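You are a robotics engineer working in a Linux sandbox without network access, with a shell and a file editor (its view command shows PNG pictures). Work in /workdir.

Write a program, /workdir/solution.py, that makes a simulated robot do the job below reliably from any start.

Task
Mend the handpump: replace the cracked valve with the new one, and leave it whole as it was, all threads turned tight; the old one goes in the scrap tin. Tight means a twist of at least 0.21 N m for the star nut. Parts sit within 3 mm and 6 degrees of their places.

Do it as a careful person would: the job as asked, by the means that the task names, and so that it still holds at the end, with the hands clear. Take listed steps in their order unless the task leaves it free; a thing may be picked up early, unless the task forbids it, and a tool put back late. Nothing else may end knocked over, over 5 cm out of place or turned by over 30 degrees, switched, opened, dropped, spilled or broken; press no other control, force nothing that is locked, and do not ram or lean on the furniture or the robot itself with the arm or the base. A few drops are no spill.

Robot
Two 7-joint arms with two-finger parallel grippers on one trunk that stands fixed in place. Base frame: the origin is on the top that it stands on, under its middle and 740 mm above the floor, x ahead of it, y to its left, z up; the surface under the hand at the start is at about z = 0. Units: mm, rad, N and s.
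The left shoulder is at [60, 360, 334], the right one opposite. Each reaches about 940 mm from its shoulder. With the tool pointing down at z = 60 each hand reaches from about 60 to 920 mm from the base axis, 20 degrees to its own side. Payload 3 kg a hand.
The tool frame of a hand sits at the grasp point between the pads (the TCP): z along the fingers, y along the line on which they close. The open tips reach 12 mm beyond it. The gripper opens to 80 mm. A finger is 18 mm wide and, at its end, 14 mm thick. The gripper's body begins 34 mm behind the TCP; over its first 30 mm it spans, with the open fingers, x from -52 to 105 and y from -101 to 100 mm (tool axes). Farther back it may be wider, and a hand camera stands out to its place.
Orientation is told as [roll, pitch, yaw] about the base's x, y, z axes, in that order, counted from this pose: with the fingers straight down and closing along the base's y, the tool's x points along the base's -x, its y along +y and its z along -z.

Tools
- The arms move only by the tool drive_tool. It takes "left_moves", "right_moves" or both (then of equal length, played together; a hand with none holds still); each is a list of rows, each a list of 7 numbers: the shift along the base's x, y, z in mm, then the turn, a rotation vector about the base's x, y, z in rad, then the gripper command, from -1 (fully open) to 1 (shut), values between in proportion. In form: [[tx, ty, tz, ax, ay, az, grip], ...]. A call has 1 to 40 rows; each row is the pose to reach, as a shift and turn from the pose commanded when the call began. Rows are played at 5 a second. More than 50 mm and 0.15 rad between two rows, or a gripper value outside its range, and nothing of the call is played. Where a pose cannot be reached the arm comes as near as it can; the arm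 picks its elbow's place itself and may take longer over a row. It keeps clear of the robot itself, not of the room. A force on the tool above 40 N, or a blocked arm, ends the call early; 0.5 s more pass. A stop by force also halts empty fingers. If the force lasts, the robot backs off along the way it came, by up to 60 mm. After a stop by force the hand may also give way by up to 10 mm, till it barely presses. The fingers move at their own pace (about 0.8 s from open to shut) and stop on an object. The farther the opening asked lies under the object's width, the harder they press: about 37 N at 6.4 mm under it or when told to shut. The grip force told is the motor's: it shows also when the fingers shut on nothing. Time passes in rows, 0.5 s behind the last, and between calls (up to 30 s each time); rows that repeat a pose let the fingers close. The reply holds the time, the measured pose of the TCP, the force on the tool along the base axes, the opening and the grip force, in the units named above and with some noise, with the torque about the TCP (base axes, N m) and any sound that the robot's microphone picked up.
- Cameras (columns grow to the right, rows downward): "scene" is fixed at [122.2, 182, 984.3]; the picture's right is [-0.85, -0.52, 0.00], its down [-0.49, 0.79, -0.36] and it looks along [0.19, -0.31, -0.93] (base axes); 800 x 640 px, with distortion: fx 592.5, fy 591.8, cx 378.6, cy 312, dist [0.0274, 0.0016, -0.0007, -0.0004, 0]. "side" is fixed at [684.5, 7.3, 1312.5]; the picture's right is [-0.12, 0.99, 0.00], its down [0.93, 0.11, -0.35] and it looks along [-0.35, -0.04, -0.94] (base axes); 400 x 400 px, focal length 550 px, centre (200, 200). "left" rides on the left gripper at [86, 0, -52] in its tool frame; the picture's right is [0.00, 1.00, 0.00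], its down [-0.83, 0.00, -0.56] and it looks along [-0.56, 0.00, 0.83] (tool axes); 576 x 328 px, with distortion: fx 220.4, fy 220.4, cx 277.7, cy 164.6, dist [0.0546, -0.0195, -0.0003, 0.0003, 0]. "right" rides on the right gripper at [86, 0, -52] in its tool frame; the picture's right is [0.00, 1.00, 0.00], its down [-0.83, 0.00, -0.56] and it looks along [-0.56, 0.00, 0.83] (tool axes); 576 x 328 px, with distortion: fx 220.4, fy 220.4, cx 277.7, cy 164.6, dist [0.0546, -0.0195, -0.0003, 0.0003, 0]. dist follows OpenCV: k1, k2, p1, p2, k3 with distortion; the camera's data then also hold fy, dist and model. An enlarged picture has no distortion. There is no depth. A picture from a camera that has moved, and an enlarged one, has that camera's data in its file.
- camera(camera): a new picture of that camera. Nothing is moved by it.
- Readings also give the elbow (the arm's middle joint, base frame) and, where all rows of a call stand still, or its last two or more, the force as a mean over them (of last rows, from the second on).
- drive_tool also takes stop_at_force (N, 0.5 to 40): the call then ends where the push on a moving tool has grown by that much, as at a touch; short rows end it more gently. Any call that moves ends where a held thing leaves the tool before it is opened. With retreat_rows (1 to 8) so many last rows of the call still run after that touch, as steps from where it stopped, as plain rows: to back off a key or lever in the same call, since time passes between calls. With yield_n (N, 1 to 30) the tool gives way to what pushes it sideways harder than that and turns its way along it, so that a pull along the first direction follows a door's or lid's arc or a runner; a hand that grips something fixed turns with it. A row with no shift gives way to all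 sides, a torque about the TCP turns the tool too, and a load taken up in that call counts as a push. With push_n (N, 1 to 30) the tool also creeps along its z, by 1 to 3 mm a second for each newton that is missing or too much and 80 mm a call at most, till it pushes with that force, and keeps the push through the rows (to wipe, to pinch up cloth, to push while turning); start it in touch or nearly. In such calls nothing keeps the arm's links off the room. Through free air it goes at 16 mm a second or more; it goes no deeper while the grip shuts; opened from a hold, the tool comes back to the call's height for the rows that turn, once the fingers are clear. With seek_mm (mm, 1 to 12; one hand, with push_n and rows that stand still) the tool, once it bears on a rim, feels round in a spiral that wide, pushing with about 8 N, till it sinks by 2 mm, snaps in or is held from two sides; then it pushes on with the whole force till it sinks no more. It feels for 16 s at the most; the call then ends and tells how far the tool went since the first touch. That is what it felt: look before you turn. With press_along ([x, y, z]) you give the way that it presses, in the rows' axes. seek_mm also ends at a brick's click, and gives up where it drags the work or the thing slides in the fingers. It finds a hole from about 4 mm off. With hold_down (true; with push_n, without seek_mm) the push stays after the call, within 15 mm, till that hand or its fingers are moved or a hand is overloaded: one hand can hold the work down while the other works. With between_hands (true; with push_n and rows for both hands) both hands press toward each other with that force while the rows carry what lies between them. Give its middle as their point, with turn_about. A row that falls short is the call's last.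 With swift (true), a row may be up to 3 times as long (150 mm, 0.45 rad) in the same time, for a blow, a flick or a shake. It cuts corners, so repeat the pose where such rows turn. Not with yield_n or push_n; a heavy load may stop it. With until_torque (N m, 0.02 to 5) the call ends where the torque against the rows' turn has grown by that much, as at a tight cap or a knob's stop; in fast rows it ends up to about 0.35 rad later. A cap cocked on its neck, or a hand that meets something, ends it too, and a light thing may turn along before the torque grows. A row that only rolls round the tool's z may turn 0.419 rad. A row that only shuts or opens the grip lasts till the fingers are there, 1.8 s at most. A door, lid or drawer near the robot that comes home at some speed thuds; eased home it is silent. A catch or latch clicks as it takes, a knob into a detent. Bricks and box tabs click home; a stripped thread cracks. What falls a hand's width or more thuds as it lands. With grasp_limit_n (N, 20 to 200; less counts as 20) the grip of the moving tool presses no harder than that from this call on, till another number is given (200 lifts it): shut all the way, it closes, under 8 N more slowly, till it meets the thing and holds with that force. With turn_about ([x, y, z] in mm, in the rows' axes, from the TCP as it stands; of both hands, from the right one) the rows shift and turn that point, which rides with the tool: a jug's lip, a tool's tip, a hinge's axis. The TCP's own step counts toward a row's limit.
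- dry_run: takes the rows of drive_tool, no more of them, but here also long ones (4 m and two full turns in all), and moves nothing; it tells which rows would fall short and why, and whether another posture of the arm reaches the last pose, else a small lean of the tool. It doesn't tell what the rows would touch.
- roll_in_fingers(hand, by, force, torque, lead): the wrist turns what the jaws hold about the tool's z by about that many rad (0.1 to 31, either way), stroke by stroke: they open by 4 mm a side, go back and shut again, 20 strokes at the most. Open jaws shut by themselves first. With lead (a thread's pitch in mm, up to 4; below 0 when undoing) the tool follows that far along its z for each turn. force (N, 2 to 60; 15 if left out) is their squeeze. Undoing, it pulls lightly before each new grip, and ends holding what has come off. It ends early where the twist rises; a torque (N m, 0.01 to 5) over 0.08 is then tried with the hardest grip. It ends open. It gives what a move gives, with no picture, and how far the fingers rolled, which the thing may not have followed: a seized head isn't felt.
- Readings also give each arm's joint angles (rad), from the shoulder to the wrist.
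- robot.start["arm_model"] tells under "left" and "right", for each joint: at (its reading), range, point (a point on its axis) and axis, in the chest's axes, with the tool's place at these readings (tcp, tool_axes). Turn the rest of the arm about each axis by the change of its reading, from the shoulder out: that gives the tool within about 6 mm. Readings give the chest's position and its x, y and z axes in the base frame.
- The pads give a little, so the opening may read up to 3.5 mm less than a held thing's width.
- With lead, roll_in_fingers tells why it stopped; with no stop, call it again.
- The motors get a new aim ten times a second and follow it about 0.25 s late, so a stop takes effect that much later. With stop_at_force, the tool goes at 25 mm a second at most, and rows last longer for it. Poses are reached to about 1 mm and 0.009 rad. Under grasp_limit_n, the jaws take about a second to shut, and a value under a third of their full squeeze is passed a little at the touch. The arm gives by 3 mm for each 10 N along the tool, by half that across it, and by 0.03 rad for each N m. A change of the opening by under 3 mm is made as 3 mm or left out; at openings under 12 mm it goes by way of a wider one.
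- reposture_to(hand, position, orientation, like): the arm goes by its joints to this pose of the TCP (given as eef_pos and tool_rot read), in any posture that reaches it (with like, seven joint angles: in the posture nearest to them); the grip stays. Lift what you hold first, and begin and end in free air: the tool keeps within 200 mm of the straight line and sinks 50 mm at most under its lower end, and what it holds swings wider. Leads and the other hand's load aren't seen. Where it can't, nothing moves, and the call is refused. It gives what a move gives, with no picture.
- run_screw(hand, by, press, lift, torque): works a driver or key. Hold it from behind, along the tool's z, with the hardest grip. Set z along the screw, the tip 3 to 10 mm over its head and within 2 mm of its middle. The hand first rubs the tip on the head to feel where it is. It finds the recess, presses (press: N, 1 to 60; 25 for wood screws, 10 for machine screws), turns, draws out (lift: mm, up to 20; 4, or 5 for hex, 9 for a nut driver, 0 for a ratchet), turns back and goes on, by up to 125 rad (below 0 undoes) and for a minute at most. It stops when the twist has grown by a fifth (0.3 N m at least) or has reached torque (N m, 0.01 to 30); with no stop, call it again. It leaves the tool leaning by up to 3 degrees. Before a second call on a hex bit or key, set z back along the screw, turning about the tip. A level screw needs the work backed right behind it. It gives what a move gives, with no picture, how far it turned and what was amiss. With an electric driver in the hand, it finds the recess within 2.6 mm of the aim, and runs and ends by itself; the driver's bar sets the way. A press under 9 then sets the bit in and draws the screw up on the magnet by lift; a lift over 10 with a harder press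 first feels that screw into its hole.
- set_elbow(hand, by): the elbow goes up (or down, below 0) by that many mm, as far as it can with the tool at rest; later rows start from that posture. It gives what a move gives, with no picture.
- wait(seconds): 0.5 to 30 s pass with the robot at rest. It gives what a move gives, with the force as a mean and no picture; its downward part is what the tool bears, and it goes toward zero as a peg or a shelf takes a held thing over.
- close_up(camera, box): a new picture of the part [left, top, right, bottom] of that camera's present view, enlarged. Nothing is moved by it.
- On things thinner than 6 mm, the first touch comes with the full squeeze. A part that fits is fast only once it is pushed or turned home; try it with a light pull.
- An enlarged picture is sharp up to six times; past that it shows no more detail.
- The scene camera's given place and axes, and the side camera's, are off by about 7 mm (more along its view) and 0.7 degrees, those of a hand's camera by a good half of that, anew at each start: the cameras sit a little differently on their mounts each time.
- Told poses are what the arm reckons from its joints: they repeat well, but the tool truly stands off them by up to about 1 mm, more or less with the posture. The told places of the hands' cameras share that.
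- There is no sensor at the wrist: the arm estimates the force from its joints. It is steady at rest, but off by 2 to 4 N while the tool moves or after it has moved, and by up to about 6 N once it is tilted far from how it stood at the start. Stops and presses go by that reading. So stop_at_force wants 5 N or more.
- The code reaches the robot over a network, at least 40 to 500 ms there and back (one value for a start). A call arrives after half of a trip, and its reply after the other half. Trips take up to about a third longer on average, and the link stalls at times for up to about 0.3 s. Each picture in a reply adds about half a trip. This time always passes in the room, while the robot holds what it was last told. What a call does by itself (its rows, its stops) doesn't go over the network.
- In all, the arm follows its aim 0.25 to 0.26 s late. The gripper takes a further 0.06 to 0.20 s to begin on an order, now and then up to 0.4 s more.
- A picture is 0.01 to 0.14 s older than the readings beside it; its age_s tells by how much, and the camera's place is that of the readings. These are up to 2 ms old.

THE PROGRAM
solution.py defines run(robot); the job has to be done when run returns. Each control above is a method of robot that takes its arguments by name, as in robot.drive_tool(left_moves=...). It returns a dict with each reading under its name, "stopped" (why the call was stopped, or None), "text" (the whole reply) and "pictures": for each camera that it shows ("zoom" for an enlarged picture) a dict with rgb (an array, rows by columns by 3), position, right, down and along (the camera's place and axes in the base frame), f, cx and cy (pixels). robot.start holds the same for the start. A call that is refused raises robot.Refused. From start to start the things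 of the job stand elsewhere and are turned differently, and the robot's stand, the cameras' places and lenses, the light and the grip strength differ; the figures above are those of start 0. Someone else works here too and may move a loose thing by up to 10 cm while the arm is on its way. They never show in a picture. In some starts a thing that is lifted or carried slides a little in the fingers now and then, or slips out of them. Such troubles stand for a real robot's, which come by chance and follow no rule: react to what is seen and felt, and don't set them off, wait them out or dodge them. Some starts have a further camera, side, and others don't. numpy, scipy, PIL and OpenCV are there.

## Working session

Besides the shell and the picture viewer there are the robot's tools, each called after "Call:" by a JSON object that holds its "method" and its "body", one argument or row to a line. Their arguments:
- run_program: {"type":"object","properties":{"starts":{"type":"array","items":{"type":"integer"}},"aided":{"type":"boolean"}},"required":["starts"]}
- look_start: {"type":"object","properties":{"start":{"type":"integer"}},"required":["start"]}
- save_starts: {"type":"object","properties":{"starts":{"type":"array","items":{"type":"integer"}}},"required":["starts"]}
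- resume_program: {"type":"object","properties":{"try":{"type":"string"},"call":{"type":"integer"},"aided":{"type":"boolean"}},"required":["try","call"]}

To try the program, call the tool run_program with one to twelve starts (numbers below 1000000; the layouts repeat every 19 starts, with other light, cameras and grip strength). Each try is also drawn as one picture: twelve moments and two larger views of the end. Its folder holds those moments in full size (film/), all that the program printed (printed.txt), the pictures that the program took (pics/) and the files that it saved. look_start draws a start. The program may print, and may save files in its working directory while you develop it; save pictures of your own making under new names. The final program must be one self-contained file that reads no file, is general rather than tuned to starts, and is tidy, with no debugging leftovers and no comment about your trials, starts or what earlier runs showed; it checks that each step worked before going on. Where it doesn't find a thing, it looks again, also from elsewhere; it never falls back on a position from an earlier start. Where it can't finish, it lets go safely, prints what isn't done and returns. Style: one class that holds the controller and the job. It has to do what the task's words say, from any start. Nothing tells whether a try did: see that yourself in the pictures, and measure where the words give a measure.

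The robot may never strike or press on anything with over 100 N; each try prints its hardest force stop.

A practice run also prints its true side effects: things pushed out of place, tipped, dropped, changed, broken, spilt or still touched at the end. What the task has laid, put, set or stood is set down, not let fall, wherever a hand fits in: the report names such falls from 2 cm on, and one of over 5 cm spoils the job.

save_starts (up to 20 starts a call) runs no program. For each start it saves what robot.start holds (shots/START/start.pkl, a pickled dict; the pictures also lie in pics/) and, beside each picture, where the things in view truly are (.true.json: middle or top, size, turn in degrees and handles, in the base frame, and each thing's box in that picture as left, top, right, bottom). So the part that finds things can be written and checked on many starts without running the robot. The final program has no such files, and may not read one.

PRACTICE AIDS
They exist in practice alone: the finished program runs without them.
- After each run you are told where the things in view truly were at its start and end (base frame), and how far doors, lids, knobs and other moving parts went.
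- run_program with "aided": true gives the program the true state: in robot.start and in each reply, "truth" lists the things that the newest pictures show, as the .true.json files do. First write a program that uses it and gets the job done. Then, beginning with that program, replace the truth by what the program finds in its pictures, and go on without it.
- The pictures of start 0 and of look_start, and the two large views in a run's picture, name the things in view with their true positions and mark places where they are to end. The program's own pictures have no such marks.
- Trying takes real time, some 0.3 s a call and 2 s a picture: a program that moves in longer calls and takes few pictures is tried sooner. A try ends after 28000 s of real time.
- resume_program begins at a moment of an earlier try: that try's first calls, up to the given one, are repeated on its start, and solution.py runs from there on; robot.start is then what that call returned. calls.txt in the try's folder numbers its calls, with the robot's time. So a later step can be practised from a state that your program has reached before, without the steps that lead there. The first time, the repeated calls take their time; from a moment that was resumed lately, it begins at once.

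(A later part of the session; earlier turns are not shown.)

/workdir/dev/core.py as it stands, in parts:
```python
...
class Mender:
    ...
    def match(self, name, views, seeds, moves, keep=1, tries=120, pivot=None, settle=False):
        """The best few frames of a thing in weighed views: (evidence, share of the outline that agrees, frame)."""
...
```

Call:
{"method": "run_program", "body": {
  "starts": [2002,2003,2004,2006,2007,2008,2009,2014,2015,2017,2019,2020],
  "aided": true
}}

```text
start 2002: the program ran to its end; ended at 1756 s after 775 calls; force stops 0; side effects: none; picture: runs/032_start2002/film.png
truly, at the start (base frame, mm): new valve middle [387.0, 225.0, 11.0], turned 63.0 degrees; pump barrel middle [358.0, -50.0, 122.0], turned -90.0 degrees; star nut middle [378.0, 22.0, 72.0], turned -90.0 degrees; star nut middle [378.0, -122.0, 72.0], turned -90.0 degrees; cracked valve middle [378.0, -50.0, 61.0], turned -90.0 degrees; pump scrap top [276.0, -214.0, 4.0], turned 167.0 degrees; leaflet middle [603.0, -82.0, 133.0], turned -85.0 degrees; scrap tin middle [276.0, -214.0, 15.0], turned 167.0 degrees; twine spool middle [698.0, 490.0, 36.0], turned -90.0 degrees
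truly, at the end (base frame, mm): new valve middle [378.0, -51.0, 61.0], turned 69.0 degrees; pump barrel middle [359.0, -50.0, 122.0], turned -90.0 degrees; star nut middle [378.0, -122.0, 72.0], turned 2.0 degrees; star nut middle [378.0, 22.0, 72.0], turned 107.0 degrees; cracked valve middle [276.0, -210.0, 15.0], turned -60.0 degrees; pump scrap top [276.0, -214.0, 4.0], turned 167.0 degrees; clay pot middle [678.0, -610.0, 43.0], turned -90.0 degrees; twine spool middle [698.0, 490.0, 36.0], turned -90.0 degrees

start 2003: the program ran to its end; ended at 1120 s after 430 calls; force stops 0; side effects: none; picture: runs/032_start2003/film.png
truly, at the start (base frame, mm): new valve middle [247.0, 265.0, 11.0], turned 166.0 degrees; pump barrel middle [309.0, 100.0, 122.0], turned -90.0 degrees; star nut middle [328.0, 172.0, 72.0], turned -90.0 degrees; star nut middle [328.0, 28.0, 72.0], turned -90.0 degrees; pump scrap top [302.0, -85.0, 4.0], turned -75.0 degrees; leaflet middle [576.0, 148.0, 133.0], turned -95.0 degrees; scrap tin middle [302.0, -85.0, 15.0], turned -75.0 degrees
truly, at the end (base frame, mm): new valve middle [247.0, 265.0, 11.0], turned 166.0 degrees; pump barrel middle [309.0, 100.0, 122.0], turned -90.0 degrees; star nut middle [328.0, 172.0, 72.0], turned -42.0 degrees; star nut middle [320.0, 13.0, 8.0], turned -79.0 degrees; pump scrap top [302.0, -85.0, 4.0], turned -75.0 degrees; clay pot middle [628.0, -460.0, 43.0], turned -90.0 degrees; twine spool middle [648.0, 640.0, 36.0], turned -90.0 degrees

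start 2004: the program ran to its end; ended at 1129 s after 402 calls; force stops 0; side effects: none; picture: runs/032_start2004/film.png
truly, at the start (base frame, mm): new valve middle [336.0, 233.0, 11.0], turned 161.0 degrees; pump barrel middle [358.0, 0.0, 122.0], turned -90.0 degrees; star nut middle [378.0, 72.0, 72.0], turned -90.0 degrees; star nut middle [378.0, -72.0, 72.0], turned -90.0 degrees; cracked valve middle [378.0, 0.0, 61.0], turned -90.0 degrees; pump scrap top [316.0, -182.0, 4.0], turned -99.0 degrees; leaflet middle [587.0, 10.0, 133.0], turned -96.0 degrees; twine spool middle [698.0, 540.0, 36.0], turned -90.0 degrees; clay pot middle [678.0, -560.0, 43.0], turned -90.0 degrees
truly, at the end (base frame, mm): new valve middle [336.0, 233.0, 11.0], turned 161.0 degrees; pump barrel middle [358.0, 0.0, 122.0], turned -90.0 degrees; star nut middle [378.0, 72.0, 72.0], turned -42.0 degrees; star nut middle [401.0, -80.0, 8.0], turned -17.0 degrees; cracked valve middle [378.0, 0.0, 61.0], turned -90.0 degrees; pump scrap top [370.0, -201.0, 4.0], turned -100.0 degrees; clay pot middle [678.0, -560.0, 43.0], turned -90.0 degrees; twine spool middle [698.0, 540.0, 36.0], turned -90.0 degrees

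start 2006: the program ran to its end; ended at 1519 s after 734 calls; force stops 0; side effects: none; picture: runs/032_start2006/film.png
truly, at the start (base frame, mm): new valve middle [287.0, 167.0, 11.0], turned -10.0 degrees; pump barrel middle [358.0, 50.0, 122.0], turned -90.0 degrees; star nut middle [378.0, 122.0, 72.0], turned -90.0 degrees; star nut middle [378.0, -22.0, 72.0], turned -90.0 degrees; cracked valve middle [378.0, 50.0, 61.0], turned -90.0 degrees; pump scrap top [291.0, -135.0, 4.0], turned -77.0 degrees; leaflet middle [600.0, -6.0, 133.0], turned -95.0 degrees; scrap tin middle [291.0, -135.0, 15.0], turned -77.0 degrees
truly, at the end (base frame, mm): new valve middle [378.0, 49.0, 61.0], turned -51.0 degrees; pump barrel middle [359.0, 49.0, 122.0], turned -90.0 degrees; star nut middle [378.0, -22.0, 72.0], turned 62.0 degrees; star nut middle [378.0, 122.0, 72.0], turned -133.0 degrees; cracked valve middle [289.0, -134.0, 15.0], turned -92.0 degrees; pump scrap top [291.0, -135.0, 4.0], turned -77.0 degrees; clay pot middle [678.0, -510.0, 43.0], turned -90.0 degrees; twine spool middle [698.0, 590.0, 36.0], turned -90.0 degrees

start 2007: the program ran to its end; ended at 2761 s after 911 calls; force stops 0; side effects: none; picture: runs/032_start2007/film.png
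truly, at the start (base frame, mm): new valve middle [382.0, -82.0, 11.0], turned -156.0 degrees; pump barrel middle [359.0, 50.0, 122.0], turned -90.0 degrees; star nut middle [378.0, 122.0, 72.0], turned -90.0 degrees; star nut middle [378.0, -22.0, 72.0], turned -90.0 degrees; cracked valve middle [378.0, 50.0, 61.0], turned -90.0 degrees; pump scrap top [244.0, -157.0, 4.0], turned -89.0 degrees; leaflet middle [591.0, -35.0, 133.0], turned -77.0 degrees; clay pot middle [678.0, -510.0, 43.0], turned -90.0 degrees
truly, at the end (base frame, mm): new valve middle [378.0, 51.0, 61.0], turned -15.0 degrees; pump barrel middle [359.0, 51.0, 122.0], turned -90.0 degrees; star nut middle [348.0, 164.0, 15.0], turned 163.0 degrees; star nut middle [378.0, -22.0, 72.0], turned 39.0 degrees; cracked valve middle [243.0, -159.0, 15.0], turned 32.0 degrees; pump scrap top [244.0, -157.0, 4.0], turned -89.0 degrees; leaflet middle [591.0, -35.0, 133.0], turned -77.0 degrees; scrap tin middle [244.0, -157.0, 15.0], turned -89.0 degrees; twine spool middle [698.0, 590.0, 36.0], turned -90.0 degrees

start 2008: the program ran to its end; ended at 1470 s after 646 calls; force stops 0; side effects: none; picture: runs/032_start2008/film.png
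truly, at the start (base frame, mm): new valve middle [357.0, 215.0, 11.0], turned 57.0 degrees; pump barrel middle [358.0, 50.0, 122.0], turned -90.0 degrees; star nut middle [378.0, 122.0, 72.0], turned -90.0 degrees; star nut middle [378.0, -22.0, 72.0], turned -90.0 degrees; cracked valve middle [378.0, 50.0, 61.0], turned -90.0 degrees; pump scrap top [203.0, -228.0, 4.0], turned -128.0 degrees; leaflet middle [599.0, -59.0, 133.0], turned -93.0 degrees; twine spool middle [698.0, 590.0, 36.0], turned -90.0 degrees
truly, at the end (base frame, mm): new valve middle [379.0, 50.0, 61.0], turned 67.0 degrees; pump barrel middle [358.0, 51.0, 122.0], turned -90.0 degrees; star nut middle [378.0, 122.0, 72.0], turned 77.0 degrees; star nut middle [378.0, -22.0, 72.0], turned -28.0 degrees; cracked valve middle [203.0, -227.0, 15.0], turned -133.0 degrees; pump scrap top [203.0, -228.0, 4.0], turned -128.0 degrees; clay pot middle [678.0, -510.0, 43.0], turned -90.0 degrees; twine spool middle [698.0, 590.0, 36.0], turned -90.0 degrees

start 2009: the program ran to its end; ended at 1744 s after 1107 calls; force stops 3, the hardest at 49 N; side effects: none; picture: runs/032_start2009/film.png
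truly, at the start (base frame, mm): new valve middle [335.0, -74.0, 11.0], turned -180.0 degrees; pump barrel middle [309.0, 50.0, 122.0], turned -90.0 degrees; star nut middle [328.0, 122.0, 72.0], turned -90.0 degrees; star nut middle [328.0, -22.0, 72.0], turned -90.0 degrees; cracked valve middle [328.0, 50.0, 61.0], turned -90.0 degrees; pump scrap top [214.0, -232.0, 4.0], turned -51.0 degrees; leaflet middle [524.0, 173.0, 133.0], turned -83.0 degrees; clay pot middle [628.0, -510.0, 43.0], turned -90.0 degrees; scrap tin middle [214.0, -232.0, 15.0], turned -51.0 degrees
truly, at the end (base frame, mm): new valve middle [328.0, 50.0, 61.0], turned -32.0 degrees; pump barrel middle [308.0, 50.0, 122.0], turned -90.0 degrees; star nut middle [328.0, 122.0, 72.0], turned 47.0 degrees; star nut middle [328.0, -22.0, 72.0], turned -118.0 degrees; cracked valve middle [215.0, -232.0, 15.0], turned -89.0 degrees; pump scrap top [214.0, -232.0, 4.0], turned -51.0 degrees; clay pot middle [628.0, -510.0, 43.0], turned -90.0 degrees; leaflet middle [524.0, 173.0, 133.0], turned -83.0 degrees

start 2014: the program ran to its end; ended at 1918 s after 1036 calls; force stops 0; side effects: none; picture: runs/032_start2014/film.png
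truly, at the start (base frame, mm): new valve middle [228.0, 130.0, 11.0], turned -91.0 degrees; pump barrel middle [358.0, -50.0, 122.0], turned -90.0 degrees; star nut middle [378.0, 22.0, 72.0], turned -90.0 degrees; star nut middle [378.0, -122.0, 72.0], turned -90.0 degrees; pump scrap top [314.0, -205.0, 4.0], turned 117.0 degrees; leaflet middle [615.0, -1.0, 133.0], turned -90.0 degrees; clay pot middle [678.0, -610.0, 43.0], turned -90.0 degrees; scrap tin middle [314.0, -205.0, 15.0], turned 117.0 degrees
truly, at the end (base frame, mm): new valve middle [228.0, 130.0, 11.0], turned -91.0 degrees; pump barrel middle [358.0, -50.0, 122.0], turned -90.0 degrees; star nut middle [378.0, 22.0, 72.0], turned -42.0 degrees; star nut middle [793.0, -407.0, 14.0], turned 154.0 degrees; pump scrap top [314.0, -206.0, 4.0], turned 117.0 degrees; clay pot middle [678.0, -610.0, 43.0], turned -90.0 degrees; twine spool middle [698.0, 490.0, 36.0], turned -90.0 degrees

start 2015: the program ran to its end; ended at 1859 s after 766 calls; force stops 2, the hardest at 69 N; side effects: none; picture: runs/032_start2015/film.png
truly, at the start (base frame, mm): new valve middle [275.0, 189.0, 11.0], turned 95.0 degrees; pump barrel middle [258.0, 50.0, 122.0], turned -90.0 degrees; star nut middle [278.0, 122.0, 72.0], turned -90.0 degrees; star nut middle [278.0, -22.0, 72.0], turned -90.0 degrees; pump scrap top [251.0, -158.0, 4.0], turned -3.0 degrees; leaflet middle [542.0, -10.0, 133.0], turned -85.0 degrees; clay pot middle [578.0, -510.0, 43.0], turned -90.0 degrees; twine spool middle [598.0, 590.0, 36.0], turned -90.0 degrees; scrap tin middle [251.0, -158.0, 15.0], turned -3.0 degrees
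truly, at the end (base frame, mm): new valve middle [277.0, 50.0, 61.0], turned 105.0 degrees; pump barrel middle [259.0, 50.0, 122.0], turned -90.0 degrees; star nut middle [278.0, -22.0, 72.0], turned 180.0 degrees; star nut middle [278.0, 122.0, 72.0], turned 47.0 degrees; cracked valve middle [250.0, -157.0, 15.0], turned -93.0 degrees; pump scrap top [251.0, -158.0, 4.0], turned -3.0 degrees; clay pot middle [578.0, -510.0, 43.0], turned -90.0 degrees; twine spool middle [598.0, 590.0, 36.0], turned -90.0 degrees

start 2017: the program ran to its end; ended at 2012 s after 920 calls; force stops 1, the hardest at 47 N; side effects: none; picture: runs/032_start2017/film.png
truly, at the start (base frame, mm): new valve middle [209.0, 155.0, 11.0], turned 101.0 degrees; pump barrel middle [358.0, 100.0, 122.0], turned -90.0 degrees; star nut middle [378.0, 172.0, 72.0], turned -90.0 degrees; star nut middle [378.0, 28.0, 72.0], turned -90.0 degrees; pump scrap top [373.0, -108.0, 4.0], turned 34.0 degrees; leaflet middle [655.0, -31.0, 133.0], turned -95.0 degrees; scrap tin middle [373.0, -108.0, 15.0], turned 34.0 degrees
truly, at the end (base frame, mm): new valve middle [379.0, 101.0, 61.0], turned 84.0 degrees; pump barrel middle [359.0, 101.0, 122.0], turned -90.0 degrees; star nut middle [378.0, 172.0, 72.0], turned 48.0 degrees; star nut middle [378.0, 28.0, 72.0], turned 152.0 degrees; cracked valve middle [373.0, -109.0, 15.0], turned -91.0 degrees; pump scrap top [373.0, -108.0, 4.0], turned 34.0 degrees; clay pot middle [678.0, -460.0, 43.0], turned -90.0 degrees

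start 2019: the program ran to its end; ended at 1706 s after 778 calls; force stops 0; side effects: none; picture: runs/032_start2019/film.png
truly, at the start (base frame, mm): new valve middle [284.0, 216.0, 11.0], turned -25.0 degrees; pump barrel middle [308.0, 0.0, 122.0], turned -90.0 degrees; star nut middle [328.0, 72.0, 72.0], turned -90.0 degrees; star nut middle [328.0, -72.0, 72.0], turned -90.0 degrees; cracked valve middle [328.0, 0.0, 61.0], turned -90.0 degrees; pump scrap top [379.0, -169.0, 4.0], turned -66.0 degrees; leaflet middle [578.0, -112.0, 133.0], turned -93.0 degrees; scrap tin middle [379.0, -169.0, 15.0], turned -66.0 degrees; twine spool middle [648.0, 540.0, 36.0], turned -90.0 degrees
truly, at the end (base frame, mm): new valve middle [328.0, 0.0, 61.0], turned 177.0 degrees; pump barrel middle [309.0, -1.0, 122.0], turned -90.0 degrees; star nut middle [328.0, -72.0, 72.0], turned -28.0 degrees; star nut middle [328.0, 72.0, 72.0], turned 76.0 degrees; cracked valve middle [370.0, -181.0, 15.0], turned 115.0 degrees; pump scrap top [382.0, -175.0, 4.0], turned -67.0 degrees; clay pot middle [628.0, -560.0, 43.0], turned -90.0 degrees; twine spool middle [648.0, 540.0, 36.0], turned -90.0 degrees

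start 2020: the program ran to its end; ended at 1926 s after 823 calls; force stops 7, the hardest at 48 N; side effects: pump nut1 is still touched; pump flap old was dropped, not set down; picture: runs/032_start2020/film.png
truly, at the start (base frame, mm): new valve middle [195.0, 169.0, 11.0], turned 12.0 degrees; pump barrel middle [258.0, 0.0, 122.0], turned -90.0 degrees; star nut middle [278.0, 72.0, 72.0], turned -90.0 degrees; star nut middle [278.0, -72.0, 72.0], turned -90.0 degrees; cracked valve middle [278.0, 0.0, 61.0], turned -90.0 degrees; pump scrap top [268.0, -186.0, 4.0], turned 174.0 degrees; leaflet middle [490.0, -115.0, 133.0], turned -80.0 degrees; twine spool middle [598.0, 540.0, 36.0], turned -90.0 degrees; scrap tin middle [268.0, -186.0, 15.0], turned 174.0 degrees; clay pot middle [578.0, -560.0, 43.0], turned -90.0 degrees
truly, at the end (base frame, mm): new valve middle [277.0, 0.0, 61.0], turned 7.0 degrees; pump barrel middle [259.0, 1.0, 122.0], turned -90.0 degrees; star nut middle [278.0, -72.0, 72.0], turned -61.0 degrees; star nut middle [278.0, 72.0, 79.0], turned -152.0 degrees; cracked valve middle [269.0, -175.0, 15.0], turned -101.0 degrees; pump scrap top [268.0, -186.0, 4.0], turned 174.0 degrees; scrap tin middle [268.0, -186.0, 15.0], turned 174.0 degrees; leaflet middle [491.0, -121.0, 133.0], turned -80.0 degrees; clay pot middle [578.0, -560.0, 43.0], turned -90.0 degrees
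```

```bash
cd /workdir; W=420 python dev/ds.py 032; grep -h -E "unwind|REPOSTURE" runs/032*/printed.txt | cut -c1-120 | head -30
```

```text
== 032_start2002 
  #89 DROP right nut right: (s0/0 0.80 e1) OK(32) 
  #189 DROP flip left nut left: (s176/? 0.76 e-1) (s0/? 0.85 e-1) (s178/? 0.71 e-1) L179 L110 L90 L20 OK(66) OK(23) 
  #288 DROP old valve left: (s5/5 0.87 e0) (s4/5 0.86 e0) OK(55) 
  #345 DROP flip new valve right: (s0/0 0.72 e0) right hand was stopped on its wa; #406 the held thing left the tool; the commanded  new valve has left fingers.; (s0/0 0.88 e1) 
  #435 DROP new valve right: REPOST (s28/29 0.81 e0) L28 OK(139) OK(21) 
  #501 DROP right nut right: (s0/0 0.76 e2) (s0/0 0.84 e0) OK(42) OK(65) #603 unconf; (s0/0 0.84 e0) (s179/0 0.79 e1) (s175/0 0.73 e2) 
  #621 DROP left nut right: (s0/0 0.89 e1) OK(63) OK(65)
== 032_start2003 
  #85 DROP right nut right: (s0/0 0.94 e0) PUSH no hand could take right nut whe; (s122/0 0.92 e4) (s0/0 0.91 e0) PUSH no hand could take right nut whe; (s122/0 0.94 e3) (s0/0 0.92 e0) PUSH no hand could take right nut whe; (s122/0 0.93 e4) (s0/0 0.92 e0) PUSH no hand could take right nut whe; (s122/0 0.92 e4) (s0/0 0.91 e1) PUSH no hand could take right nut … 92 e3) (s0/0 0.91 e1) Stopped: laying right nut aside:;
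== 032_start2004 
  #85 DROP right nut right: (s11/13 0.92 e3) (s13/13 0.88 e1) PUSH no hand could take right nut whe; (s12/13 0.90 e4) (s13/13 0.86 e1) PUSH left hand was stopped on its way; PUSH left hand was stopped on its way; PUSH no hand could take right nut whe; (s18/13 0.87 e1) (s19/13 0.84 e1) PUSH no hand could take right nut whe; (s0/0 0.70 e3) PUSH no hand could t … t whe; (s0/0 0.76 e0) Stopped: laying right nut aside:;
== 032_start2006 
  #92 DROP right nut right: (s92/90 0.97 e2) (s90/90 0.93 e1) L90 L48 (s178/0 0.76 e1) OK(43) 
  #205 DROP flip left nut left: (s0/0 0.82 e1) OK(12) OK(23) 
  #248 DROP old valve left: (s7/7 0.75 e2) L8 OK(57) 
  #307 DROP flip new valve right: (s0/0 0.70 e0) 
  #338 DROP new valve left: (s0/0 0.85 e3) (s0/0 0.87 e0) (s0/0 0.83 e0) (s0/0 0.89 e0) OK(87) OK(23) 
  #415 DROP right nut right: (s0/0 0.87 e4) (s0/0 0.86 e2) (s0/0 0.77 e1) OK(57) OK(68) #533 unconf; (s0/0 0.87 e4) 
  #549 DROP left nut left: (s0/0 0.80 e1) OK(89) OK(68)
== 032_start2007 
  #85 DROP right nut right: (s90/90 0.70 e0) L90 L48 (s0/0 0.77 e0) OK(52) 
  #206 DROP flip left nut left: (s0/? 0.92 e-1) (s179/? 0.91 e-1) L179 L103 L89 L34 (s0/0 0.97 e0) OK(70) OK(23) 
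  #308 DROP old valve left: (s0/0 0.85 e0) L17 OK(45) 
  #353 DROP flip new valve left: (s0/0 0.88 e0) 
  #382 DROP new valve right: (s0/0 0.89 e0) L12 L18 new valve has swung in fingers.; L18 OK(78) (s0/0 0.81 e1) OK(25) 
  #454 DROP right nut right: (s178/? 0.84 e-1) L179 L130 (s178/180 0.93 e0) L179 L103 L87 L27 (s0/0 0.76 e0) OK(106) OK(62) 
  #624 DROP left nut left: (s91/91 0.94 e1) PUSH right hand was stopped on its wa; PUSH right hand was stopped on its wa; PUSH right hand was stopped on its wa; PUSH right hand was stopped on its wa; PUSH right hand was stopped on its wa; PUSH right hand was stopped on its wa; PUSH right hand was stopped on its wa; PUSH right hand was stopped on its wa; PUSH … eError("%s hand was ; RuntimeError: right hand was sto;
== 032_start2008 
  #84 DROP right nut right: (s0/0 0.77 e0) OK(11) 
  #165 DROP flip left nut left: (s0/0 0.79 e2) (s0/0 0.91 e3) (s132/0 0.71 e7) (s0/0 0.80 e2) OK(23) 
  #219 DROP old valve left: (s0/0 0.84 e2) OK(45) 
  #267 DROP flip new valve right: (s0/0 0.93 e5) 
  #291 DROP new valve left: (s0/0 0.80 e2) OK(71) OK(33) 
  #372 DROP right nut right: (s0/0 0.79 e1) OK(46) OK(62) 
  #486 DROP left nut left: (s0/0 0.87 e3) OK(52) OK(81)
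== 032_start2009 
  #85 DROP right nut right: (s0/0 0.80 e0) OK(32) 
  #188 DROP flip left nut left: (s0/0 0.83 e2) (s0/0 0.89 e3) (s0/0 0.85 e2) (s0/0 0.79 e1) OK(24) OK(23) 
  #242 DROP old valve left: (s49/49 0.81 e1) L50 (s0/0 0.80 e2) OK(46) 
  #289 DROP flip new valve left: (s0/0 0.78 e3) 
  #524 DROP new valve right: (s141/141 0.96 e0) L141 L103 #613 unconf; (s140/141 0.77 e1) L141 L68 #766 unconf; (s0/0 0.88 e1) OK(519) OK(21) 
  #826 DROP right nut right: (s0/0 0.89 e0) #842 unconf; (s0/0 0.99 e1) OK(57) OK(65) 
  #950 DROP left nut left: (s0/0 0.77 e3) (s0/0 0.79 e4) (s0/0 0.81 e1) OK(55) #1020 limit at 47  OK(65) #1094 limit at 44  #1095 limit at 49 
== 032_start2014 
  #89 DROP right nut right: right nut cannot be found.; Stopped: laying right nut aside:;
== 032_start2015 
  #92 DROP right nut right: (s0/0 0.72 e0) OK(33) 
  #193 DROP flip left nut left: (s179/180 0.87 e2) L177 L96 L87 L90 L27 (s0/0 0.95 e0) OK(92) OK(23) 
  #318 DROP old valve left: (s0/1 0.83 e1) OK(59) 
  #379 DROP flip new valve right: (s0/0 0.94 e1) 
  #410 DROP new valve left: (s11/12 0.86 e1) L10 #436 the held thing left the tool; the commanded  new valve has left fingers.; (s0/0 0.75 e1) OK(80) #456 the held thing left the tool; the commanded  barrel has left fingers.; (s0/0 0.79 e2) OK(59) 
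  #514 DROP right nut right: (s0/0 0.84 e0) #542 limit at 69  #543 limit at 46  OK(44) OK(49) #602 unconf; (s179/180 0.91 e1) L179 
  #619 DROP left nut left: (s0/0 0.90 e0) OK(52) OK(68)
== 032_start2017 
  #86 DROP right nut right: (s0/180 0.80 e4) (s178/180 0.92 e1) L179 L123 (s178/180 0.92 e1) L179 L103 L90 L18 OK(82) 
  #236 DROP flip left nut left: (s179/180 0.80 e5) (s171/180 0.70 e21) (s174/0 0.84 e8) (s179/180 0.85 e0) L179 L103 #290 the arm was blocked (forearm on something out  left hand was stopped on its way; (s133/0 0.72 e17) (s92/90 0.80 e0) L88 L43 (s0/0 0.92 e1) OK(98) OK(23) 
  #365 DROP old valve right: (s0/2 0.80 e1) (s0/0 0.91 e4) OK(43) (s0/0 0.88 e0) (s0/0 0.90 e0) 
  #410 DROP flip new valve right: (s139/141 0.74 e1) (s140/141 0.79 e1) L140 
  #444 DROP new valve right: (s0/0 0.73 e1) OK(80) OK(23) 
  #511 DROP right nut right: (s0/0 0.93 e5) (s0/0 0.75 e10) (s0/0 0.74 e2) OK(53) OK(65) 
  #631 DROP left nut left: (s178/180 0.87 e1) (s177/180 0.90 e1) #664 limit at 47  left nut does not lift.; (s177/180 0.89 e1) (s178/180 0.88 e1) PUSH no hand could take left nut wher; (s178/? 0.72 e-1) L177 L101 L88 L90 L27 (s0/0 0.95 e1) OK(184) OK(68)
== 032_start2019 
  #84 DROP right nut right: (s177/180 0.93 e3) L180 L179 L103 L89 L27 (s0/0 0.75 e0) OK(81) 
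  #233 DROP flip left nut left: (s0/0 0.95 e1) OK(11) OK(24) 
  #278 DROP old valve left: (s141/141 0.86 e0) L140 L179 OK(46) 
  #327 DROP flip new valve right: (s9/0 0.80 e12) (s0/0 0.92 e0) 
  #358 DROP new valve left: (s141/141 0.91 e1) L138 L68 (s0/0 0.85 e0) OK(105) OK(21) 
  #450 DROP right nut right: (s0/0 0.92 e4) (s0/0 0.89 e0) OK(52) OK(65) #560 unconf; (s0/0 0.77 e9) 
  #582 DROP left nut left: (s176/? 0.87 e-1) (s177/? 0.94 e-1) L179 L103 L90 L20 OK(112) OK(62)
== 032_start2020 
  #93 DROP right nut right: (s0/0 0.95 e1) OK(11) 
  #172 DROP flip left nut left: (s0/? 0.94 e-1) (s179/? 0.92 e-1) L179 L103 L90 L34 (s0/0 0.77 e1) OK(71) OK(23) 
  #276 DROP old valve left: (s0/0 0.84 e1) OK(23) #308 the arm was blocked (forearm on something o  right hand was stopped on its wa; L80 
  #315 DROP new valve right: (s9/9 0.91 e1) L9 REPOST OK(64) OK(23) 
  #421 DROP right nut right: (s0/0 0.80 e3) (s0/0 0.93 e2) OK(79) #490 limit at 46  #578 limit at 46  #580 limit at 48  #592 limit at 47  #593 limit at 46  #604 limit at 44  OK(156) #614 unconf; (s0/0 0.83 e1) PUSH no hand could take left nut wher; (s0/0 0.83 e1) (s179/0 0.81 e2) (s0/0 0.81 e1) PUSH no hand could take left nut wher; (s0/0 0.84 e1) PUSH no ha … at 40  left nut does not lift.; (s177/? 0.88 e-1) L177 
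  #719 DROP left nut right: (s179/180 0.86 e1) #738 unconf; (s179/? 0.72 e-1) L179 L96 L90 L34 (s176/0 0.76 e2) fast Stopped: starting left nut:; raise RuntimeError("%s hand was ; RuntimeError: left hand was stop;
#441 t970 unwind right [ 2.7  0.9 -2.   2.7  1.1  1.2 -2.3] [ 321. -116.  214.]
   #443 REPOSTURE right None [380.0, -299.6, 344.9]
#348 t767 unwind left [ 2.9  0.5 -1.7  2.7  0.9  0.7 -0.1] [271.   6. 164.]
   #350 REPOSTURE left None [379.6, 299.5, 344.9]
```

```bash
cd /workdir; cat > dev/seg.sh <<'E'
#!/bin/bash
# seg.sh RUN from to [width]
awk -v a=$2 -v b=$3 '{ if (match($0,/#[0-9]+/)) { n=substr($0,RSTART+1,RLENGTH-1)+0 }; if (n>=a && n<=b && length($0)>0) print }' /workdir/runs/$1/printed.txt | sed 's/np.float64//g; s/  */ /g' | cut -c1-${4:-190}
E
chmod +x dev/seg.sh; echo == 2007; dev/seg.sh 032_start2007 624 665 | grep -v -E "rough|cpu"; echo == 2017; dev/seg.sh 032_start2017 280 292; echo == 2020; dev/seg.sh 032_start2020 296 316; dev/seg.sh 032_start2020 480 612 150| grep -v -E "rough|cpu"
```

```text
== 2007
#624 t1492 DROP left nut left [393. 186. 107.] to [378. 125. 114.]
Trouble: dropped.
#634 t1508 exact left nut 1 [341.5, 111.1, 17.0] h43.2 s91.6 share 0.94 err [0.2, 1.0, 1.8] true yaw -173.0 tilt 91
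#636 t1508 exact left nut 1 [349.3, 134.5, 48.2] h158.3 s140.9 share 0.57 err [6.5, 20.6, 27.0] true yaw -173.0 tilt 91
#637 t1508 travel right [ 380. -300. 345.] [90. 0. 0.] via [[440.0, -500.0, 345.0]]
#639 t1519 travel left [380. 300. 345.] [-90. 0. 0.] via [[379.0, 182.0, 219.0]]
#644 t1522 exact left nut 2 [341.6, 110.9, 16.9] h19.0 s91.6 share 0.94 err [0.3, 0.8, 1.6] true yaw -173.0 tilt 91
#644 t1522 PUSH left nut [341.6, 110.9, 16.9] h19.0 s91.6
#645 t1522 travel left [440. 500. 345.] [-60. 0. 0.] via [[380.0, 300.0, 346.0]]
#647 t1560 travel right [313. 153. 87.] [152. -41. -3.] via [[380.0, -300.0, 345.0], [270.0, 77.0, 215.0]]
Trouble: the right hand was stopped on its way.
#657 t1587 PUSH left nut [341.6, 110.9, 16.9] h19.0 s91.6
 dry: right hand would fall short: row 3 (row 3: the arm would mee ... ot's body; short by 53.0 mm and 0.0 rad; another posture of the arm reaches the last pose)
 dry: right hand would fall short: row 4 (row 4: the arm would mee ... ot's body; short by 53.0 mm and 0.0 rad; another posture of the arm reaches the last pose)
 dry: right hand would fall short: row 4 (row 4: the arm would mee ... ot's body; short by 53.0 mm and 0.0 rad; another posture of the arm reaches the last pose)
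 dry: right hand would fall short: row 4 (row 4: the arm would mee ... ot's body; short by 53.0 mm and 0.0 rad; another posture of the arm reaches the last pose)
 dry: right hand would fall short: row 4 (row 4: the arm would mee ... ot's body; short by 51.0 mm and 0.0 rad; another posture of the arm reaches the last pose)
 dry: right hand would fall short: row 4 (row 4: the arm would mee ... ot's body; short by 51.0 mm and 0.0 rad; another posture of the arm reaches the last pose)
 dry: right hand would fall short: row 4 (row 4: the arm would mee ... ot's body; short by 47.0 mm and 0.0 rad; another posture of the arm reaches the last pose)
 dry: right hand would fall short: row 5 (row 5: the arm would mee ... ot's body; short by 47.0 mm and 0.0 rad; another posture of the arm reaches the last pose)
 dry: right hand would fall short: row 2, 4 (row 2: the arm would ... her arm; short by 28.0 mm and 0.087 rad; another posture of the arm reaches the last pose)
 dry: right hand would fall short: row 2, 4 (row 2: the arm would ... her arm; short by 42.0 mm and 0.175 rad; another posture of the arm reaches the last pose)
 dry: right hand would fall short: row 2 (row 2: the arm would mee ... er arm; short by 375.0 mm and 0.681 rad; another posture of the arm reaches the last pose)
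 dry: right hand would fall short: row 2, 3 (row 2: the arm would ... ther arm; short by 130.0 mm and 0.0 rad; another posture of the arm reaches the last pose)
 dry: right hand would fall short: row 2, 3 (row 2: the arm would ... er arm; short by 278.0 mm and 0.332 rad; another posture of the arm reaches the last pose)
 dry: right hand would fall short: row 2, 3 (row 2: the arm would ... ther arm; short by 237.0 mm and 0.0 rad; another posture of the arm reaches the last pose)
 dry: right hand would fall short: row 2, 3 (row 2: the arm would ... ther arm; short by 237.0 mm and 0.0 rad; another posture of the arm reaches the last pose)
 dry: right hand would fall short: row 2, 3, 4 (row 2: the arm wou ... ther arm; short by 237.0 mm and 0.0 rad; another posture of the arm reaches the last pose)
 dry: right hand would fall short: row 2, 3, 4 (row 2: the arm wou ... ther arm; short by 237.0 mm and 0.0 rad; another posture of the arm reaches the last pose)
 dry: right hand would fall short: row 2, 3, 4 (row 2: the arm wou ... ther arm; short by 237.0 mm and 0.0 rad; another posture of the arm reaches the last pose)
 dry: right hand would fall short: row 2, 3, 4 (row 2: the arm wou ... ther arm; short by 237.0 mm and 0.0 rad; another posture of the arm reaches the last pose)
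 dry: right hand would fall short: row 2, 3, 4 (row 2: the arm wou ... ther arm; short by 237.0 mm and 0.0 rad; another posture of the arm reaches the last pose)
 dry: right hand would fall short: row 2 (row 2: the arm would mee ... er arm; short by 366.0 mm and 0.873 rad; another posture of the arm reaches the last pose)
 dry: right hand would fall short: row 2, 3 (row 2: the arm would ... ther arm; short by 130.0 mm and 0.0 rad; another posture of the arm reaches the last pose)
 dry: right hand would fall short: row 2, 3 (row 2: the arm would ... er arm; short by 275.0 mm and 0.436 rad; another posture of the arm reaches the last pose)
 dry: right hand would fall short: row 2, 3 (row 2: the arm would ... ther arm; short by 237.0 mm and 0.0 rad; another posture of the arm reaches the last pose)
 dry: right hand would fall short: row 2, 3 (row 2: the arm would ... ther arm; short by 237.0 mm and 0.0 rad; another posture of the arm reaches the last pose)
 dry: right hand would fall short: row 2, 3, 4 (row 2: the arm wou ... ther arm; short by 237.0 mm and 0.0 rad; another posture of the arm reaches the last pose)
 dry: right hand would fall short: row 2, 3, 4 (row 2: the arm wou ... ther arm; short by 237.0 mm and 0.0 rad; another posture of the arm reaches the last pose)
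 dry: right hand would fall short: row 2, 3, 4 (row 2: the arm wou ... ther arm; short by 237.0 mm and 0.0 rad; another posture of the arm reaches the last pose)
 dry: right hand would fall short: row 2, 3, 4 (row 2: the arm wou ... ther arm; short by 237.0 mm and 0.0 rad; another posture of the arm reaches the last pose)
 dry: right hand would fall short: row 2, 3, 4 (row 2: the arm wou ... ther arm; short by 237.0 mm and 0.0 rad; another posture of the arm reaches the last pose)
== 2017
#282 t680 confirm left nut True [484.2, 349.0, 17.3] h39.7 s92.4 [0.67, 0.93, 0.94] err [1.3, -0.8, 1.0] true yaw 31.0 tilt 90
 cpu 7.0
#284 t680 travel left [527. 278. 108.] [-59. -38. 0.] via [[463.0, 389.0, 103.0]]
#287 t691 confirm left nut True [483.6, 348.9, 15.6] h31.0 s90.1 [0.98, 0.98, 0.98] err [0.7, -1.0, -0.4] true yaw 31.0 tilt 90
#289 t693 confirm left nut True [483.9, 349.0, 16.0] h31.0 s90.2 [0.98, 0.97, 0.96] err [1.0, -0.9, -0.1] true yaw 31.0 tilt 90
 #290 t695 left stop: stopped in row 6 (left hand): the arm was blocked (forearm on something out | F [0.6, 1.7, 1.3] | []
Trouble: the left hand was stopped on its way.
== 2020
#298 t689 load new valve [194.5, 171.6, 43.0] h-49.7 s0.1 moved [ 0. 1. -1.2] [0.88, 0.9, 0.85, 0.9] err [-0.5, 2.6, -0.5] true yaw 12.0 tilt 0
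 dry: right hand would fall short: row 3 (row 3: the arm would mee ... s body; short by 198.0 mm and 0.541 rad; another posture of the arm reaches the last pose)
 dry: right hand would fall short: row 4 (row 4: the arm would mee ... s body; short by 194.0 mm and 0.541 rad; another posture of the arm reaches the last pose)
 dry: right hand would fall short: row 3 (row 3: the arm would mee ... s body; short by 209.0 mm and 0.506 rad; another posture of the arm reaches the last pose)
 dry: right hand would fall short: row 3 (row 3: the arm would mee ... s body; short by 208.0 mm and 0.541 rad; another posture of the arm reaches the last pose)
 dry: right hand would fall short: row 4 (row 4: the arm would mee ... s body; short by 204.0 mm and 0.541 rad; another posture of the arm reaches the last pose)
 dry: right hand would fall short: row 4, 5 (row 4: the arm would ... s body; short by 195.0 mm and 0.541 rad; another posture of the arm reaches the last pose)
 dry: right hand would fall short: row 4, 5 (row 4: the arm would ... s body; short by 197.0 mm and 0.541 rad; another posture of the arm reaches the last pose)
#307 t689 travel right [ 350. -330. 115.] [60. 80. 0.] via [[194.0, 171.0, 64.0], [194.0, 171.0, 180.0], [360.0, -247.0, 180.0], [350.0, -330.0, 180.0]]
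 #308 t700 right stop: stopped in row 32 (right hand): the arm was blocked (forearm on something o | F [0.4, -2.7, -2.1] | []
Trouble: the right hand was stopped on its way.
#310 t703 load new valve [360.9, -311.1, 176.4] h-39.9 s80.1 moved [ 0.1 0.2 -0.7] [0.88, 0.3, 0.87, 0.36] err [-0.2, 0.9, 1.3] true yaw -27.0 tilt 78
 dry: right hand would fall short: row 2, 3, 4 (row 2: the arm wou ... 's body; short by 61.0 mm and 0.244 rad; another posture of the arm reaches the last pose)
 dry: right hand would fall short: row 2, 3, 4 (row 2: the arm wou ... s body; short by 212.0 mm and 0.855 rad; another posture of the arm reaches the last pose)
 dry: right hand would fall short: row 2, 3, 4 (row 2: the arm wou ... s body; short by 128.0 mm and 0.524 rad; another posture of the arm reaches the last pose)
 dry: right hand would fall short: row 2, 3, 4 (row 2: the arm wou ... s body; short by 196.0 mm and 0.803 rad; another posture of the arm reaches the last pose)
#315 t703 DROP new valve right [360. -54. 147.] to [277. 1. 116.]
Trouble: dropped.
-0.13 -0.13 | -0.10 -0.10 | -0.07 -0.05 | 0.10 -0.09 | -0.11 -0.10 | -0.04 -0.08 | -0.28 -0.16 | #490 t1077 right stop: stopped in row 2 (right hand):
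-0.30 -0.16 | -0.16 -0.10 | -0.14 -0.11 | -0.10 -0.16 | 0.25 -0.08 | 0.01 -0.04 | 0.05 -0.16 | -0.16 -0.16 | -0.03 -0.13 | -0.03 -0.19 | 0.52 -0.04 | 
0.35 -0.05 | #580 t1204 right stop: stopped in row 2 (right hand): the force on the tool passed its limit at 48 | F [10.3, 15.4, -31.5] | []
0.33 0.00 | 0.27 -0.14 | -0.04 -0.10 | 0.53 #592 t1220 right stop: stopped in row 1 (right hand): the force on the tool passed its limit at 47 | F [1.
-0.11 | #593 t1222 right stop: stopped in row 2 (right hand): the force on the tool passed its limit at 46 | F [14.4, 13.5, -29.6] | []
0.10 0.07 | 0.14 -0.23 | -0.03 -0.27 | #604 t1238 right stop: stopped in row 3 (right hand): the force on the tool passed its limit at 44 | F [5.4, -0
0.49 -0.08 | Done: tightening the right nut. (156 calls)
#609 t1242 travel right [ 440. -500. 345.] [60. 0. 0.] via [[278.0, -73.0, 121.0]]
#611 t1248 travel left [441. 420. 117.] [-105. 25. 0.] via [[440.0, 501.0, 344.0]]
```

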